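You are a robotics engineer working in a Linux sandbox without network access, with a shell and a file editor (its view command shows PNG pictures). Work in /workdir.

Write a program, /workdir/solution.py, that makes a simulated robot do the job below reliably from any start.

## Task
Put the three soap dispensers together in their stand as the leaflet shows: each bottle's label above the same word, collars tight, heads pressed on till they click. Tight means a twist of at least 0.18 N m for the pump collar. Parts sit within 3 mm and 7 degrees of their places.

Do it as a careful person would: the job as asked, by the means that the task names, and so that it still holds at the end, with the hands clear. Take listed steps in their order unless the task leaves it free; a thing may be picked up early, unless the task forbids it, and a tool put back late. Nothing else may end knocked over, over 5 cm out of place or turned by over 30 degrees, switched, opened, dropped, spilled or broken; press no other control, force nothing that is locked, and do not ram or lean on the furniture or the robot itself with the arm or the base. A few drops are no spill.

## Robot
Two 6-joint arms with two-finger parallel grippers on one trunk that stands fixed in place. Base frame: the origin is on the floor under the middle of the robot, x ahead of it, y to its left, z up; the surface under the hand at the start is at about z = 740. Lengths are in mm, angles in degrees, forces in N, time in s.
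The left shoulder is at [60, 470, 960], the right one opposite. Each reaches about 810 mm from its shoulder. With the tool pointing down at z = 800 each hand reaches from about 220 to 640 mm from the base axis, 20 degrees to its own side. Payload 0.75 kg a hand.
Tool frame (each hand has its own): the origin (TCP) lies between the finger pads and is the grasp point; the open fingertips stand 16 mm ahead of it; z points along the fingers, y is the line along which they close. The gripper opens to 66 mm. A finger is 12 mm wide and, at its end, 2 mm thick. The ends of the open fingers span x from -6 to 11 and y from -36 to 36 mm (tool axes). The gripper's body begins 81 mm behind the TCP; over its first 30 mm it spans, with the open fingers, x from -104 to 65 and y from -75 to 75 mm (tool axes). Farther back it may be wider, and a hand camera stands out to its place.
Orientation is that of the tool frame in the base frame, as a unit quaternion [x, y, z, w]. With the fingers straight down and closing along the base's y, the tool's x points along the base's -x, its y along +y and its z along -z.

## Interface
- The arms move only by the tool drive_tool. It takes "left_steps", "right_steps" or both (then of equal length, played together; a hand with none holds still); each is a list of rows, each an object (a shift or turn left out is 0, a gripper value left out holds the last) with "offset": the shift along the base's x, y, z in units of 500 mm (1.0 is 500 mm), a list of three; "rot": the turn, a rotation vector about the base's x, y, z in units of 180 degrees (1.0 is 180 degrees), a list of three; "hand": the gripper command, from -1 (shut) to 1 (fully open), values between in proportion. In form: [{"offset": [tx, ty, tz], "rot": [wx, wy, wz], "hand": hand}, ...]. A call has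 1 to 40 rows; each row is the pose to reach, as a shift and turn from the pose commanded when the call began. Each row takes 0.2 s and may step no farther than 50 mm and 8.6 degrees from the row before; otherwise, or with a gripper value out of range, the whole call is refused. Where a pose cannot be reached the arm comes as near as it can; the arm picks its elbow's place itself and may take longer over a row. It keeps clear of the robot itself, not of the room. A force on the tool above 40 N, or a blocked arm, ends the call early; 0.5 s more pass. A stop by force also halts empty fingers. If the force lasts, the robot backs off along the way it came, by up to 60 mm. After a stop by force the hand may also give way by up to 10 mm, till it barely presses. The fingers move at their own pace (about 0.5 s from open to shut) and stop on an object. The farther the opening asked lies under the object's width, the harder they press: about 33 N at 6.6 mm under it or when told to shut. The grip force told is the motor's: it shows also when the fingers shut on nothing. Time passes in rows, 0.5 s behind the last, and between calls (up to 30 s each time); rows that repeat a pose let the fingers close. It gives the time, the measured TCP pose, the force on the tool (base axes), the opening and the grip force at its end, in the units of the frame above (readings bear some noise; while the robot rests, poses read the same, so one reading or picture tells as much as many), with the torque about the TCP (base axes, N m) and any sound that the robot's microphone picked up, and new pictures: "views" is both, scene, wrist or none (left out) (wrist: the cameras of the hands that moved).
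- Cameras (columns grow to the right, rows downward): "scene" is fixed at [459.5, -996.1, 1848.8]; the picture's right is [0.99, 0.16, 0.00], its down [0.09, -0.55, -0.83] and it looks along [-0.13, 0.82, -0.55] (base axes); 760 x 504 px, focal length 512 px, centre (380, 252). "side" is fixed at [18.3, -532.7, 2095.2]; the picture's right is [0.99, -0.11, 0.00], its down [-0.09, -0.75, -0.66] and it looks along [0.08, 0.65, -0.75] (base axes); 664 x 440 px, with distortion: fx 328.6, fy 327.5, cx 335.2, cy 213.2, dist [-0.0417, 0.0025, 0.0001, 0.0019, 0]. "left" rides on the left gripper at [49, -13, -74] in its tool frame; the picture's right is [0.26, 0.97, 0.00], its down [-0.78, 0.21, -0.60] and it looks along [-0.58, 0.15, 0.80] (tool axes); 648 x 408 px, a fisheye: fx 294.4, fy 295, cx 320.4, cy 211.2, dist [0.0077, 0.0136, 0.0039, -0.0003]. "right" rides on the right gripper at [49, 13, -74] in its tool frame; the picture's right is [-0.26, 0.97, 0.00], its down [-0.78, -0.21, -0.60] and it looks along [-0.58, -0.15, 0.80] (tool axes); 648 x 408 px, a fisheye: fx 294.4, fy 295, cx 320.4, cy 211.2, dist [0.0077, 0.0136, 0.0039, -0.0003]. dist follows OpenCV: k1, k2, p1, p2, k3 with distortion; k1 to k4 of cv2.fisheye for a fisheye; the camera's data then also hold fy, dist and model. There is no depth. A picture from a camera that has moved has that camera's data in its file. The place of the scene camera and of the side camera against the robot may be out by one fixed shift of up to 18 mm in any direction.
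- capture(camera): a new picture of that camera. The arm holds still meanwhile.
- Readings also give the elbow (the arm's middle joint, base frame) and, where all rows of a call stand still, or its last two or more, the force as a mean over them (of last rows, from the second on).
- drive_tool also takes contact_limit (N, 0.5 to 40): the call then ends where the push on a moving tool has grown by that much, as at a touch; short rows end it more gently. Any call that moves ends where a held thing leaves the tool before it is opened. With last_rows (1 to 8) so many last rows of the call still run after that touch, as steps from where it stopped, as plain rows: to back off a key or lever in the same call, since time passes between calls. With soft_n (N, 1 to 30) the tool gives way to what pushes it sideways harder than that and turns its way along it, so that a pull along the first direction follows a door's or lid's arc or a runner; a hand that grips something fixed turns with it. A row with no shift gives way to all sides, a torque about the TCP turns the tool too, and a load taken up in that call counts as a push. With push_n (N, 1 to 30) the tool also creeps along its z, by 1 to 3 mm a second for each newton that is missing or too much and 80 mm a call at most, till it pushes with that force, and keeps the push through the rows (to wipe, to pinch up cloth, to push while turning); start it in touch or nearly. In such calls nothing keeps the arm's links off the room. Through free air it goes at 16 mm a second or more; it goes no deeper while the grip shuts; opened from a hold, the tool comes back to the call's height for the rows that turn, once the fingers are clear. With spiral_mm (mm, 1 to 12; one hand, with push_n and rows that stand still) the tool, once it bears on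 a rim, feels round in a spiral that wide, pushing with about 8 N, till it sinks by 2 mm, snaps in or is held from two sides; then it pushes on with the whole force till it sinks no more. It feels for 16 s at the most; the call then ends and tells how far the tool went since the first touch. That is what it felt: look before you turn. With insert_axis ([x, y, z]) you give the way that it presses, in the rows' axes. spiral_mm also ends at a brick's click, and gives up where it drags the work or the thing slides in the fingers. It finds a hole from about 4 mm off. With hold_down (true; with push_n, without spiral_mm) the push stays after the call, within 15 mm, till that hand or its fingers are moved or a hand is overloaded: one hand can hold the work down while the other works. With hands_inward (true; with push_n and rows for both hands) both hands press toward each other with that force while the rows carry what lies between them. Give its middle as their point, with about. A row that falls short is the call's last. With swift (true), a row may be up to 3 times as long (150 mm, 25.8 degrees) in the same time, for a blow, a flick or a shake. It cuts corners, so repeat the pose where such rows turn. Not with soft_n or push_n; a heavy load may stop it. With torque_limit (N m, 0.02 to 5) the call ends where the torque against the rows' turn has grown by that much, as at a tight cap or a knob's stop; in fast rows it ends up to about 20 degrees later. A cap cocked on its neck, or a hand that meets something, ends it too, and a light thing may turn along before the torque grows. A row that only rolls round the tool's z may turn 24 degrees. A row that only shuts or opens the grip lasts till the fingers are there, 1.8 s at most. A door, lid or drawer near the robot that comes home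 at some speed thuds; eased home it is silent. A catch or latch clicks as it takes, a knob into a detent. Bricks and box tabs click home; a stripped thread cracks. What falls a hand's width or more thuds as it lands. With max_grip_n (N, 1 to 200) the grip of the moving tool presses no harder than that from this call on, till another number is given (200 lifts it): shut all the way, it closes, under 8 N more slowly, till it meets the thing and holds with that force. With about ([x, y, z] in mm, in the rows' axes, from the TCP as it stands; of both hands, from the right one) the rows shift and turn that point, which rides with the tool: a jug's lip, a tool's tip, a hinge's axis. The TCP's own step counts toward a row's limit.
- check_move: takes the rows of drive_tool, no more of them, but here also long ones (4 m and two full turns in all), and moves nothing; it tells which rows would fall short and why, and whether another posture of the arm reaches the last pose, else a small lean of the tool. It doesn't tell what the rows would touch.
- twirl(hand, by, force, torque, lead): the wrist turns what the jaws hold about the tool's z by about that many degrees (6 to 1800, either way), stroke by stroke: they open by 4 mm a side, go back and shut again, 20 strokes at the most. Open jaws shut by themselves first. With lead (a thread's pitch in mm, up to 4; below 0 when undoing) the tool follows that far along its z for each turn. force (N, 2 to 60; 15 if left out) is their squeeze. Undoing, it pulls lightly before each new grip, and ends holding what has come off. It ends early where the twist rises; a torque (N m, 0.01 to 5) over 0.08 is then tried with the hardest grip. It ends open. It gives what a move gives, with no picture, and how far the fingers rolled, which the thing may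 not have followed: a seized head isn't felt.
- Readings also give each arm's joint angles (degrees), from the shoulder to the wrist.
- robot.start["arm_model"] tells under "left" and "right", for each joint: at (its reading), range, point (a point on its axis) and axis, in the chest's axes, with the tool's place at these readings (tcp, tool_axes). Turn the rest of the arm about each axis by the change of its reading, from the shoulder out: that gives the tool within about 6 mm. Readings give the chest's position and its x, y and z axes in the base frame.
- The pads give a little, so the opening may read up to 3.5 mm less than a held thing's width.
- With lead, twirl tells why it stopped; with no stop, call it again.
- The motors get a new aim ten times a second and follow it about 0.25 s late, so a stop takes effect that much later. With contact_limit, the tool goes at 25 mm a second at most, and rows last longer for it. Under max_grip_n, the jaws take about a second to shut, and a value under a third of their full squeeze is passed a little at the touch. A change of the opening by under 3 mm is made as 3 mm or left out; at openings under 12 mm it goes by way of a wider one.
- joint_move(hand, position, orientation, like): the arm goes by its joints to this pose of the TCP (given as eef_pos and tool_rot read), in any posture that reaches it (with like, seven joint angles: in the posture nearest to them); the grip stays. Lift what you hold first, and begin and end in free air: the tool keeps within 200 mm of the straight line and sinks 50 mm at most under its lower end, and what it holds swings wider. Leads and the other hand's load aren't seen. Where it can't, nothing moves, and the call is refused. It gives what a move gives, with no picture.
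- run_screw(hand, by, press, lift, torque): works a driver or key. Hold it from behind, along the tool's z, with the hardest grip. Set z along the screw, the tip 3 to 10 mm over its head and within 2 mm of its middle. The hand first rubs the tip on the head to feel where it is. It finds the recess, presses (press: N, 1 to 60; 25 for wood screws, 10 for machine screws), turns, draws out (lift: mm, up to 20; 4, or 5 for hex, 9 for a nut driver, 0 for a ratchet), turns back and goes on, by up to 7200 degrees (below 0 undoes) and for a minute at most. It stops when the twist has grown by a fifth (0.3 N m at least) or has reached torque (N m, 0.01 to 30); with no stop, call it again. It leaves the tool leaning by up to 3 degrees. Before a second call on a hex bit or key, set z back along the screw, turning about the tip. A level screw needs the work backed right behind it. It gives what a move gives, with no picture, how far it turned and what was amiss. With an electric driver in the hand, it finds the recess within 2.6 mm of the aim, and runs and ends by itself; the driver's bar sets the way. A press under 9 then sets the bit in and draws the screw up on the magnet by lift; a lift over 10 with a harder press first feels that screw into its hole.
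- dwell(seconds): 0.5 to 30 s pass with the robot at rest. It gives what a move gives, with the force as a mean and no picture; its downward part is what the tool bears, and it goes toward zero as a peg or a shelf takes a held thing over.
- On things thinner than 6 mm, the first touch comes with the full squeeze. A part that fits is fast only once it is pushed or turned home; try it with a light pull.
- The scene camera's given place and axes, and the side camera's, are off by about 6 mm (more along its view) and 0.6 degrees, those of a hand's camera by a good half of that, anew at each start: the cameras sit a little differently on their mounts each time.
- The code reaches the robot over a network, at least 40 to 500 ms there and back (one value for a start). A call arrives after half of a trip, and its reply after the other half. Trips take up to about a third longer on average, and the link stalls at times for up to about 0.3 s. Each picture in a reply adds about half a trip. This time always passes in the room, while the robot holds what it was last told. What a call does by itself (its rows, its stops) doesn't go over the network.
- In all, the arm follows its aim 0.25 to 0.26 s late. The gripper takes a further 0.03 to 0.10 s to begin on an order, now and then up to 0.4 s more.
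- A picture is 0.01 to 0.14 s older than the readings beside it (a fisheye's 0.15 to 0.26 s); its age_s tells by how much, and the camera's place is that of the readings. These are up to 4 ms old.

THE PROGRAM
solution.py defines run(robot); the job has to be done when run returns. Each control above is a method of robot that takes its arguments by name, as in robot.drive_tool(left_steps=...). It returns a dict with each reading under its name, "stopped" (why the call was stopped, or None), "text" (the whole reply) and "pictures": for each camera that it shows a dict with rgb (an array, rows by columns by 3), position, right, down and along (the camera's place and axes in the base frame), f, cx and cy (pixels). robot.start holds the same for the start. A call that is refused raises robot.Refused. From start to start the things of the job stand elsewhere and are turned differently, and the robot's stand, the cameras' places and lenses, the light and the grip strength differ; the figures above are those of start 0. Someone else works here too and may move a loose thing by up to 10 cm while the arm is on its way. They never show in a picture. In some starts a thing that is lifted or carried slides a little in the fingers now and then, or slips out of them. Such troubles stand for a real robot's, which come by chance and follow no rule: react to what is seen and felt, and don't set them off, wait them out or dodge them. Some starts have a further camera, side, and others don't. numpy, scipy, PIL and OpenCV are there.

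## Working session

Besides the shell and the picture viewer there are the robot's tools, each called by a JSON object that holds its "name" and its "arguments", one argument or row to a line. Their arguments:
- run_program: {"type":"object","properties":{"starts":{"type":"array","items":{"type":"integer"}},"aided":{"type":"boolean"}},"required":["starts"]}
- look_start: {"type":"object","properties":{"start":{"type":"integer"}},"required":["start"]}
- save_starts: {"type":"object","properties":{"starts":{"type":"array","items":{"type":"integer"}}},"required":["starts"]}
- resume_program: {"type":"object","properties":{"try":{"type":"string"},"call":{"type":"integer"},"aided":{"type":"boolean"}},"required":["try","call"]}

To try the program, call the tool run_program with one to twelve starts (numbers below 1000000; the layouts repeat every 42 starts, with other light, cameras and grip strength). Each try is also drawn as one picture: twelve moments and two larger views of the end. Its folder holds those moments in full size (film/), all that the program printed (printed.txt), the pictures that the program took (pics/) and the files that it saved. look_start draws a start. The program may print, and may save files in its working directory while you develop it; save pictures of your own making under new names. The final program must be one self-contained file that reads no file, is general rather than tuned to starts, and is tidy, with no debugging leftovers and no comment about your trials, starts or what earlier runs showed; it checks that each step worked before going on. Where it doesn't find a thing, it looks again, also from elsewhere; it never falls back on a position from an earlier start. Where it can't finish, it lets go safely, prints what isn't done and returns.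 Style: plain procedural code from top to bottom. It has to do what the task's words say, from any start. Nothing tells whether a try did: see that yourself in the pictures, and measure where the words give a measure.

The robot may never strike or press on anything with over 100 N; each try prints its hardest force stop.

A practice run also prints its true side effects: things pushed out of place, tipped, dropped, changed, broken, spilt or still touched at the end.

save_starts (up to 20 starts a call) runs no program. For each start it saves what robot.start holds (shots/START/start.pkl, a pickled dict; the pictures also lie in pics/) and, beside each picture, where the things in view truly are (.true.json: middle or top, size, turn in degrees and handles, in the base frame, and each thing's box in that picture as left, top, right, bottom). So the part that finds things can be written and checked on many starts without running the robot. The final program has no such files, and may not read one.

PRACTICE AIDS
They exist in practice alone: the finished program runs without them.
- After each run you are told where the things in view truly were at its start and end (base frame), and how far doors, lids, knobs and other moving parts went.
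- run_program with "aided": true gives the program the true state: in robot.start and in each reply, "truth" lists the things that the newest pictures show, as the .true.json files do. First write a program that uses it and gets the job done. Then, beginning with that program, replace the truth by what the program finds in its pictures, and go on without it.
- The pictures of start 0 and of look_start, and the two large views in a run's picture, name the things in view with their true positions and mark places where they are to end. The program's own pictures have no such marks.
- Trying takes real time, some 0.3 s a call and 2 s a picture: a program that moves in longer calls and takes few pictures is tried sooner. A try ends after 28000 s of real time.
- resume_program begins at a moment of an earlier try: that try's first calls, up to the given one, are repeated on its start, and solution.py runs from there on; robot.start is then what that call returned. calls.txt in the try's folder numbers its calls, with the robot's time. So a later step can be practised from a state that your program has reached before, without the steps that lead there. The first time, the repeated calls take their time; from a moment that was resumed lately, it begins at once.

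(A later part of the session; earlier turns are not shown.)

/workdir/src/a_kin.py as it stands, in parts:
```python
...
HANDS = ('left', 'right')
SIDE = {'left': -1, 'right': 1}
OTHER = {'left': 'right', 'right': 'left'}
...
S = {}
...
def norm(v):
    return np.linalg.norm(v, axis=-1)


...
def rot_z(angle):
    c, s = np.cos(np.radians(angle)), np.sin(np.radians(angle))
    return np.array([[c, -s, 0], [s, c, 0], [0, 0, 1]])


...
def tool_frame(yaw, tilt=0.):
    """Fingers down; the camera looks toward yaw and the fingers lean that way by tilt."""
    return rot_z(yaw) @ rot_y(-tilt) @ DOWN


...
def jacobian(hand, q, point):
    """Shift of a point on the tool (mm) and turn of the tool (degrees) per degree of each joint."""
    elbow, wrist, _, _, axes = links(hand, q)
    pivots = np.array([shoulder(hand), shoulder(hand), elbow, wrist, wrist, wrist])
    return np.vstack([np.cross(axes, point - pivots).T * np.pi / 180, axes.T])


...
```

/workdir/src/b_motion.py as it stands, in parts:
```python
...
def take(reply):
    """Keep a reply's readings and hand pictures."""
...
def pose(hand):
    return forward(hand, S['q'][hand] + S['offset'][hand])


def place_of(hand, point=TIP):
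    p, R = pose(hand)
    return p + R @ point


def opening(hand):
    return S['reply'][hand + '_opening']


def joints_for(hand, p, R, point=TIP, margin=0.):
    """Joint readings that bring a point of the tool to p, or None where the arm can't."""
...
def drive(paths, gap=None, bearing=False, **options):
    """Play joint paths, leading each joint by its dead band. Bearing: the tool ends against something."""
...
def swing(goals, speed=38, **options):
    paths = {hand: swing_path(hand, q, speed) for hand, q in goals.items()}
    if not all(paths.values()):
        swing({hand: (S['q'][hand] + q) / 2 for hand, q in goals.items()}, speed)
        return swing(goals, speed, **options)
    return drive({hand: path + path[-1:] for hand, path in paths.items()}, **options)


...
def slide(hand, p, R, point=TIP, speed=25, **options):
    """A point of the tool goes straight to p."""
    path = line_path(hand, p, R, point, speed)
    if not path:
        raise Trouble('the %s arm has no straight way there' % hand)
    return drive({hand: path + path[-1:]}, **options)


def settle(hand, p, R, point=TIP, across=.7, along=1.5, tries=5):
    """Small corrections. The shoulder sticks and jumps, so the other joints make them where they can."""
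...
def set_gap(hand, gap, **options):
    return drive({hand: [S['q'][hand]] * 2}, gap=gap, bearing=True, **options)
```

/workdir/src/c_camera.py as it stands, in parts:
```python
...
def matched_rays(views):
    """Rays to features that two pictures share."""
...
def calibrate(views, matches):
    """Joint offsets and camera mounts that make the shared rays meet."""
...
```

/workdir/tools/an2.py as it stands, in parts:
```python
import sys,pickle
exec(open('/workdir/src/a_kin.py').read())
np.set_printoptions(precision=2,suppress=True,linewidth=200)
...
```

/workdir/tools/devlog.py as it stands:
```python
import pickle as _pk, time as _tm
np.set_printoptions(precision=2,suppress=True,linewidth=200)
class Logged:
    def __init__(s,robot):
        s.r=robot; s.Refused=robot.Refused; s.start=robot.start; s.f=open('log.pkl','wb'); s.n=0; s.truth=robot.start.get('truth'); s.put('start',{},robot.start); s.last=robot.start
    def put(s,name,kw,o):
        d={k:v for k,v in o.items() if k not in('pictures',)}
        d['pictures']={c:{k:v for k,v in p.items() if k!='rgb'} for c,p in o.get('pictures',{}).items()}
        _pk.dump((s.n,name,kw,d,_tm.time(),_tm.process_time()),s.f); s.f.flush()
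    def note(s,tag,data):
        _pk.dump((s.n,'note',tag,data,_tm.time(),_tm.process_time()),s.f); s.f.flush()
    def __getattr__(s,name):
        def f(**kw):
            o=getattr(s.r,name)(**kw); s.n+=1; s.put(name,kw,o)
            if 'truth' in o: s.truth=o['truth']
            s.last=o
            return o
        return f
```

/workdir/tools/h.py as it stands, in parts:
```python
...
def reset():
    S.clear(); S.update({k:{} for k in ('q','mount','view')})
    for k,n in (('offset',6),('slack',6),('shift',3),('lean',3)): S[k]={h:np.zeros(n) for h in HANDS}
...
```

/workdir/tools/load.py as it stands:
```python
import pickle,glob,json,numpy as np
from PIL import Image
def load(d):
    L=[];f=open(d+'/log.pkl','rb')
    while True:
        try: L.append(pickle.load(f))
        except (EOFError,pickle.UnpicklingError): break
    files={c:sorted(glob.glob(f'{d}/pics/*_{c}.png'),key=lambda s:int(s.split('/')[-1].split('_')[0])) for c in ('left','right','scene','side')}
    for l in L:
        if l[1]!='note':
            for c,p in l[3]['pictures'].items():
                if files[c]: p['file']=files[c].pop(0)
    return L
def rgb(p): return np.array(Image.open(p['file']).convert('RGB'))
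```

View /workdir/view/a.png

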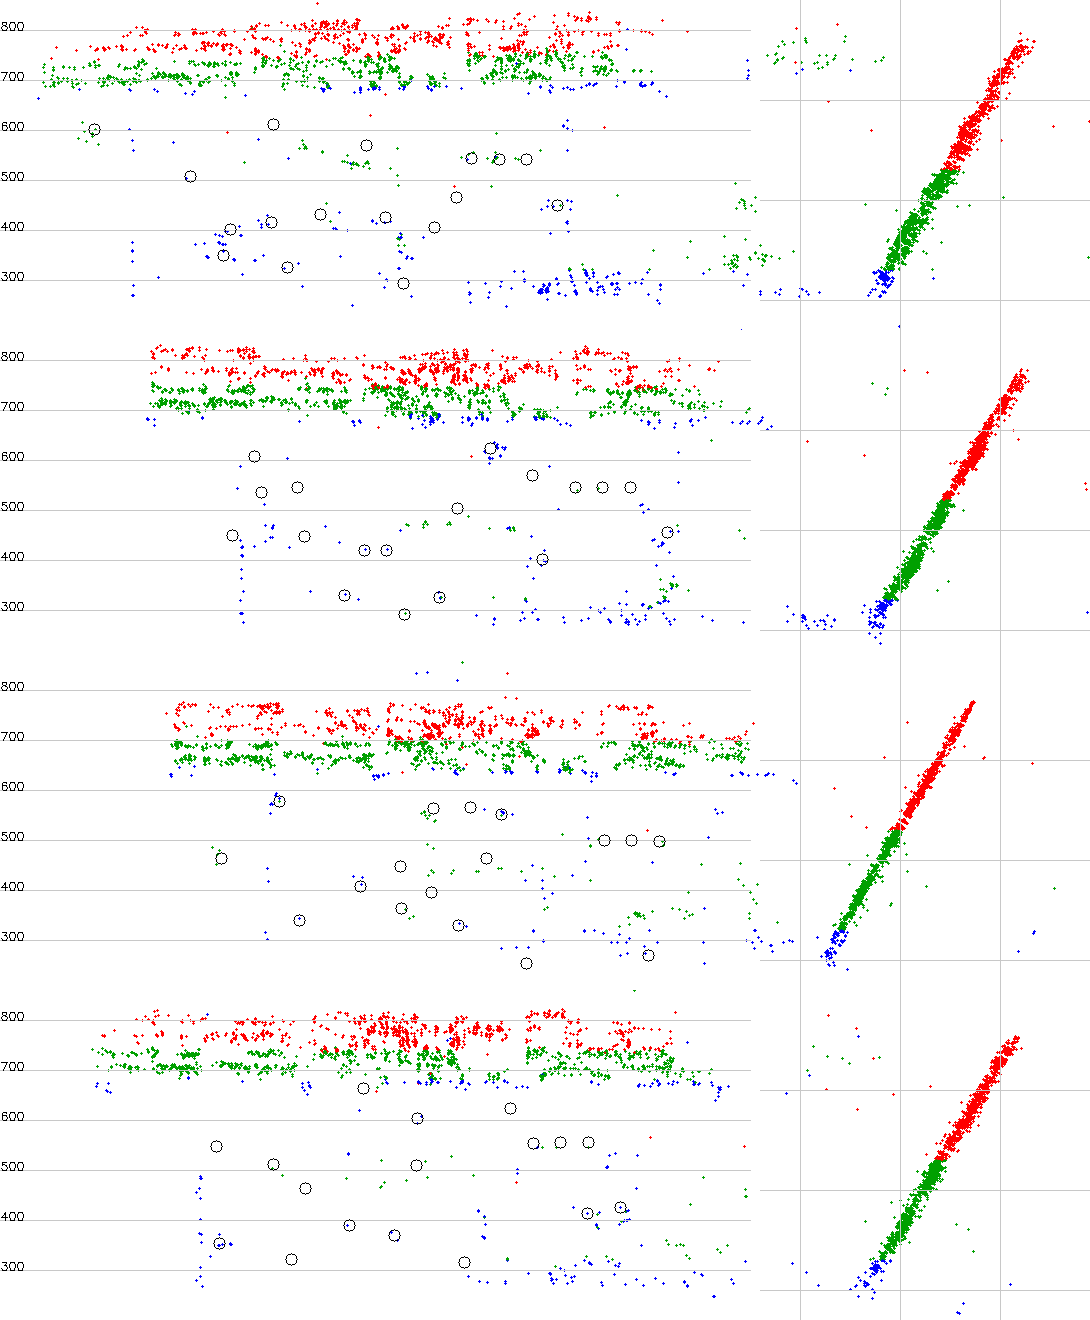

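```bash
cd /workdir; python - <<'E'
s=open('src/a_kin.py').read()
s=s.replace("S = {}\n","S = {}\n\n\nclass Trouble(Exception):\n    pass\n")
open('src/a_kin.py','w').write(s)
E
mkdir -p exp; cat > exp/common.py <<'E'
SURVEY=[((330,230,1000,-10,-5),(330,-160,1000,10,-5)),
((320,430,1000,0,-5),(320,0,1000,0,-5)),
((340,620,1000,15,0),(430,-50,990,85,5)),
((520,660,990,-60,0),(480,-150,990,5,10)),
((500,520,990,85,-5),(480,-250,990,80,0)),
((500,420,990,0,0),(470,-350,990,20,0)),
((490,300,990,80,0),(330,-400,1000,0,-5)),
((480,200,990,-15,10),(450,-280,990,-75,0)),
((430,130,990,-85,0),(380,-330,960,30,25)),
((330,60,1000,-10,0),(400,-330,960,-20,20))]
def begin(robot):
    robot=Logged(robot)
    S.update({k:{} for k in ('q','mount','view')}); S['robot']=robot
    for k,n in (('offset',6),('slack',6),('shift',3),('lean',3)): S[k]={h:np.zeros(n) for h in HANDS}
    take(robot.start); V=list(S['view'].values()); T={}
    for pr in SURVEY:
        swing({h:joints_for(h,np.array(v[:3],float),tool_frame(*v[3:]),np.zeros(3)) for h,v in zip(HANDS,pr)},views='wrist'); V+=S['view'].values()
        for t in robot.truth or []: T[t['name'],tuple(t['centre'])]=t
    calibrate(V,matched_rays(V)); S['T']=list(T.values())
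    robot.note('cal',{k:S[k] for k in ('offset','shift','lean','mount')})
    return robot
def body(gap):
    P=[np.linspace(a,b,4).reshape(-1,3) for a,b in zip(FINGER,FINGER[1:])]; P=np.vstack(P)+[0,gap/2,0]; P=np.vstack([P,P*[1,-1,1]])
    def box(x,y,z): return np.stack(np.meshgrid(*[np.linspace(a,b,int((b-a)/20)+2) for a,b in (x,y,z)]),-1).reshape(-1,3)
    return np.vstack([P,box((-28,32),(-75,75),(-111,-81)),box((-104,-50),(-25,25),(-125,-81)),box((32,65),(-30,30),(-100,-70)),box((-40,40),(-40,40),(-230,-111))])
def clear(p,R,gap,skip=(),point=TIP):
    P=(body(gap)-point)@R.T+p; d=[(P[:,2]-752).min()+8]
    x0=min(t['centre'][0] for t in S['T'] if 'soap' in t['name'])+115
    d.append(((x0-P[:,0])*.866+(P[:,2]-740)*.5).min())
    for t in S['T']:
        if any(t is k for k in skip): continue
        c=np.array(t['centre']); half=np.array(t['size'])/2; yaw=t['yaw'] or 0
        if 'soap' in t['name']: half=np.array([45,55,52.]); yaw=0
        if t.get('tilt'): half=np.full(3,max(half)); half[2]=t['foot_top_z'][1]-c[2]
        q=abs((P-c)@rot_z(yaw))-half; d.append((norm(np.maximum(q,0))+np.minimum(q.max(1),0)).min())
    return min(d)
def up(h,z=930):
    p=place_of(h)
    if p[2]<z-3: slide(h,np.r_[p[:2],z],pose(h)[1],speed=35)
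def park(h):
    up(h); swing({h:joints_for(h,np.array([280,-SIDE[h]*450,1000.]),tool_frame(0))})
def over(h,p,R,point=TIP,**kw):
    up(h); z=max(p[2],930+(R@(point-TIP))[2]); swing({h:joints_for(h,np.r_[p[:2],z],R,point)},**({} if z>p[2]+2 else kw))
    if z>p[2]+2: slide(h,p,R,point,speed=30,**kw)
def okay(h,p,R,point=TIP): return joints_for(h,p,R,point,3) is not None and joints_for(h,np.r_[p[:2],max(p[2],930+(R@(point-TIP))[2])],R,point,3) is not None
E
cat > exp/e1.py <<'E'
def run(robot):
    robot=begin(robot); T=S['T']; park('right'); park('left')
    k=int(abs(robot.start['left_eef_pos'][0])*10+abs(robot.start['right_eef_pos'][2])*10)%2
    print('kind',k)
    if k==0:
        for name in ('seal','collar','spring','head','soap','bottle'):
            best=None
            for t in T:
                if name not in t['name'] or t.get('tilt'): continue
                c=np.array(t['centre'],float); c[2]=t['foot_top_z'][1]-5
                for h in HANDS:
                    got=[]
                    for tilt,a in ((0,(35,0,45)),(20,(0,0,45)),(45,(0,0,45)),(45,(0,0,45)),(60,(-8,0,42))):
                        for yaw in np.random.RandomState(len(got)).permutation(np.arange(-180,180,15)):
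                            R=tool_frame(yaw,tilt)
                            if okay(h,c,R,np.array(a)) and clear(c,R,66,(),np.array(a))>14: got.append((R,np.array(a))); break
                    if best is None or len(got)>len(best[0]): best=got,h,c,t
            got,h,c,t=best
            for R,a in got: over(h,c,R,a,views='wrist'); robot.note('shot',t)
            park(h)
        return
    h='left'
    free=[np.array([x,y,752.]) for x in (380,420,460,500) for y in range(100,340,20)]
    R=tool_frame(-20); p=max([p for p in free if okay(h,p,R)],key=lambda p:min(norm((p-t['centre'])[:2])-t['size'][0]/2 for t in T))
    set_gap(h,0)
    for i in range(3):
        over(h,p+[0,0,90],R); robot.note('aim',p+[0,0,90])
        for tgt in ([12,-9,60],[10,-7,35],[10,-7,20]):
            slide(h,p+tgt,R); e0=place_of(h)-p-tgt; n=robot.n; settle(h,p+tgt,R); print(e0,robot.n-n,place_of(h)-p-tgt)
    q=S['q'][h].copy(); c=q.copy(); J=jacobian(h,q,place_of(h)); dq=np.linalg.solve(J,[0,0,-3,0,0,0]); robot.note('touch',0)
    for i in range(17):
        drive({h:[S['q'][h]*0+c+dq*(i+1)]} if 0 else {h:[S['q'][h]]},bearing=True) if 0 else None
        o=take(robot.drive_tool(left_steps=[dict(offset=[0,0,-3/500])]*2)); print(i,place_of(h)-p,o['left_ft_force'],o['left_wrist_torque'],S['q'][h]-q,o['stopped'])
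        if o['stopped']: break
    take(robot.drive_tool(left_steps=[dict(offset=[0,0,k*20/500]) for k in (1,2,3,4)])); S['slack'][h]*=0; up(h); set_gap(h,66)
    st=[t for t in T if 'stand' in t['name']][0]; c=np.array(st['centre'],float); best=None
    for hh in HANDS:
        for sg in (1,-1):
            for yaw in (90,-90):
                for tilt in (0,10,20):
                    g=c+rot_z(st['yaw'])@[42.5*sg,0,-4]; R=tool_frame(st['yaw']+yaw,tilt)
                    if okay(hh,g,R) and clear(g,R,52,[st])>5 and (best is None or tilt<best[0]): best=tilt,hh,g,R
    if best is None: print('no grasp'); return
    _,h,g,R=best; park(OTHER[h]); set_gap(h,52); over(h,g+[0,0,50],R); slide(h,g,R,views='wrist'); o=set_gap(h,0); print('grip',opening(h),o[h+'_grip_force'])
    slide(h,g+[0,0,60],R,views='both'); print('lift',place_of(h)-g,opening(h),take(robot.dwell(seconds=1))[h+'_ft_force'],[t for t in robot.truth if 'stand' in t['name']])
    best=None
    for dx in range(-200,61,10):
        for dy in range(-100,101,10):
            cc=c+[dx,dy,0]; d=min((np.abs((np.array(t['centre'])-cc)@rot_z(st['yaw']))[:2]-[135,40]).max()-(50 if 'soap' in t['name'] else t['size'][0]*.6) for t in T if t is not st)
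            if np.hypot(dx,dy)>65 and 310<cc[0]<c[0]+30 and okay(h,g+[dx,dy,0],R) and (best is None or d>best[0]): best=d,np.array([dx,dy,0.])
    print('to',best); d=best[1] if best[0]>0 else np.zeros(3)
    slide(h,g+d+[0,0,60],R); slide(h,g+d-[0,0,2],R,speed=12); set_gap(h,52); up(h); park(h)
E
cat > tools/build.sh <<'E'
#!/bin/bash
# usage: build.sh expfile
cd /workdir; cat src/*.py tools/devlog.py exp/common.py "$@" > solution.py; python -m py_compile solution.py && wc -l solution.py
E
chmod +x tools/build.sh; tools/build.sh exp/e1.py; python - <<'E'
exec(open('/workdir/tools/h.py').read()); exec(open('/workdir/exp/common.py').read()); reset()
for pr in SURVEY: print([joints_for(h,np.array(v[:3],float),tool_frame(*v[3:]),np.zeros(3),4) is not None for h,v in zip(HANDS,pr)],end='')
E
```

```text
528 solution.py
[True, True][True, True][True, True][True, True][True, True][True, True][True, True][True, True][True, True][True, True]
```

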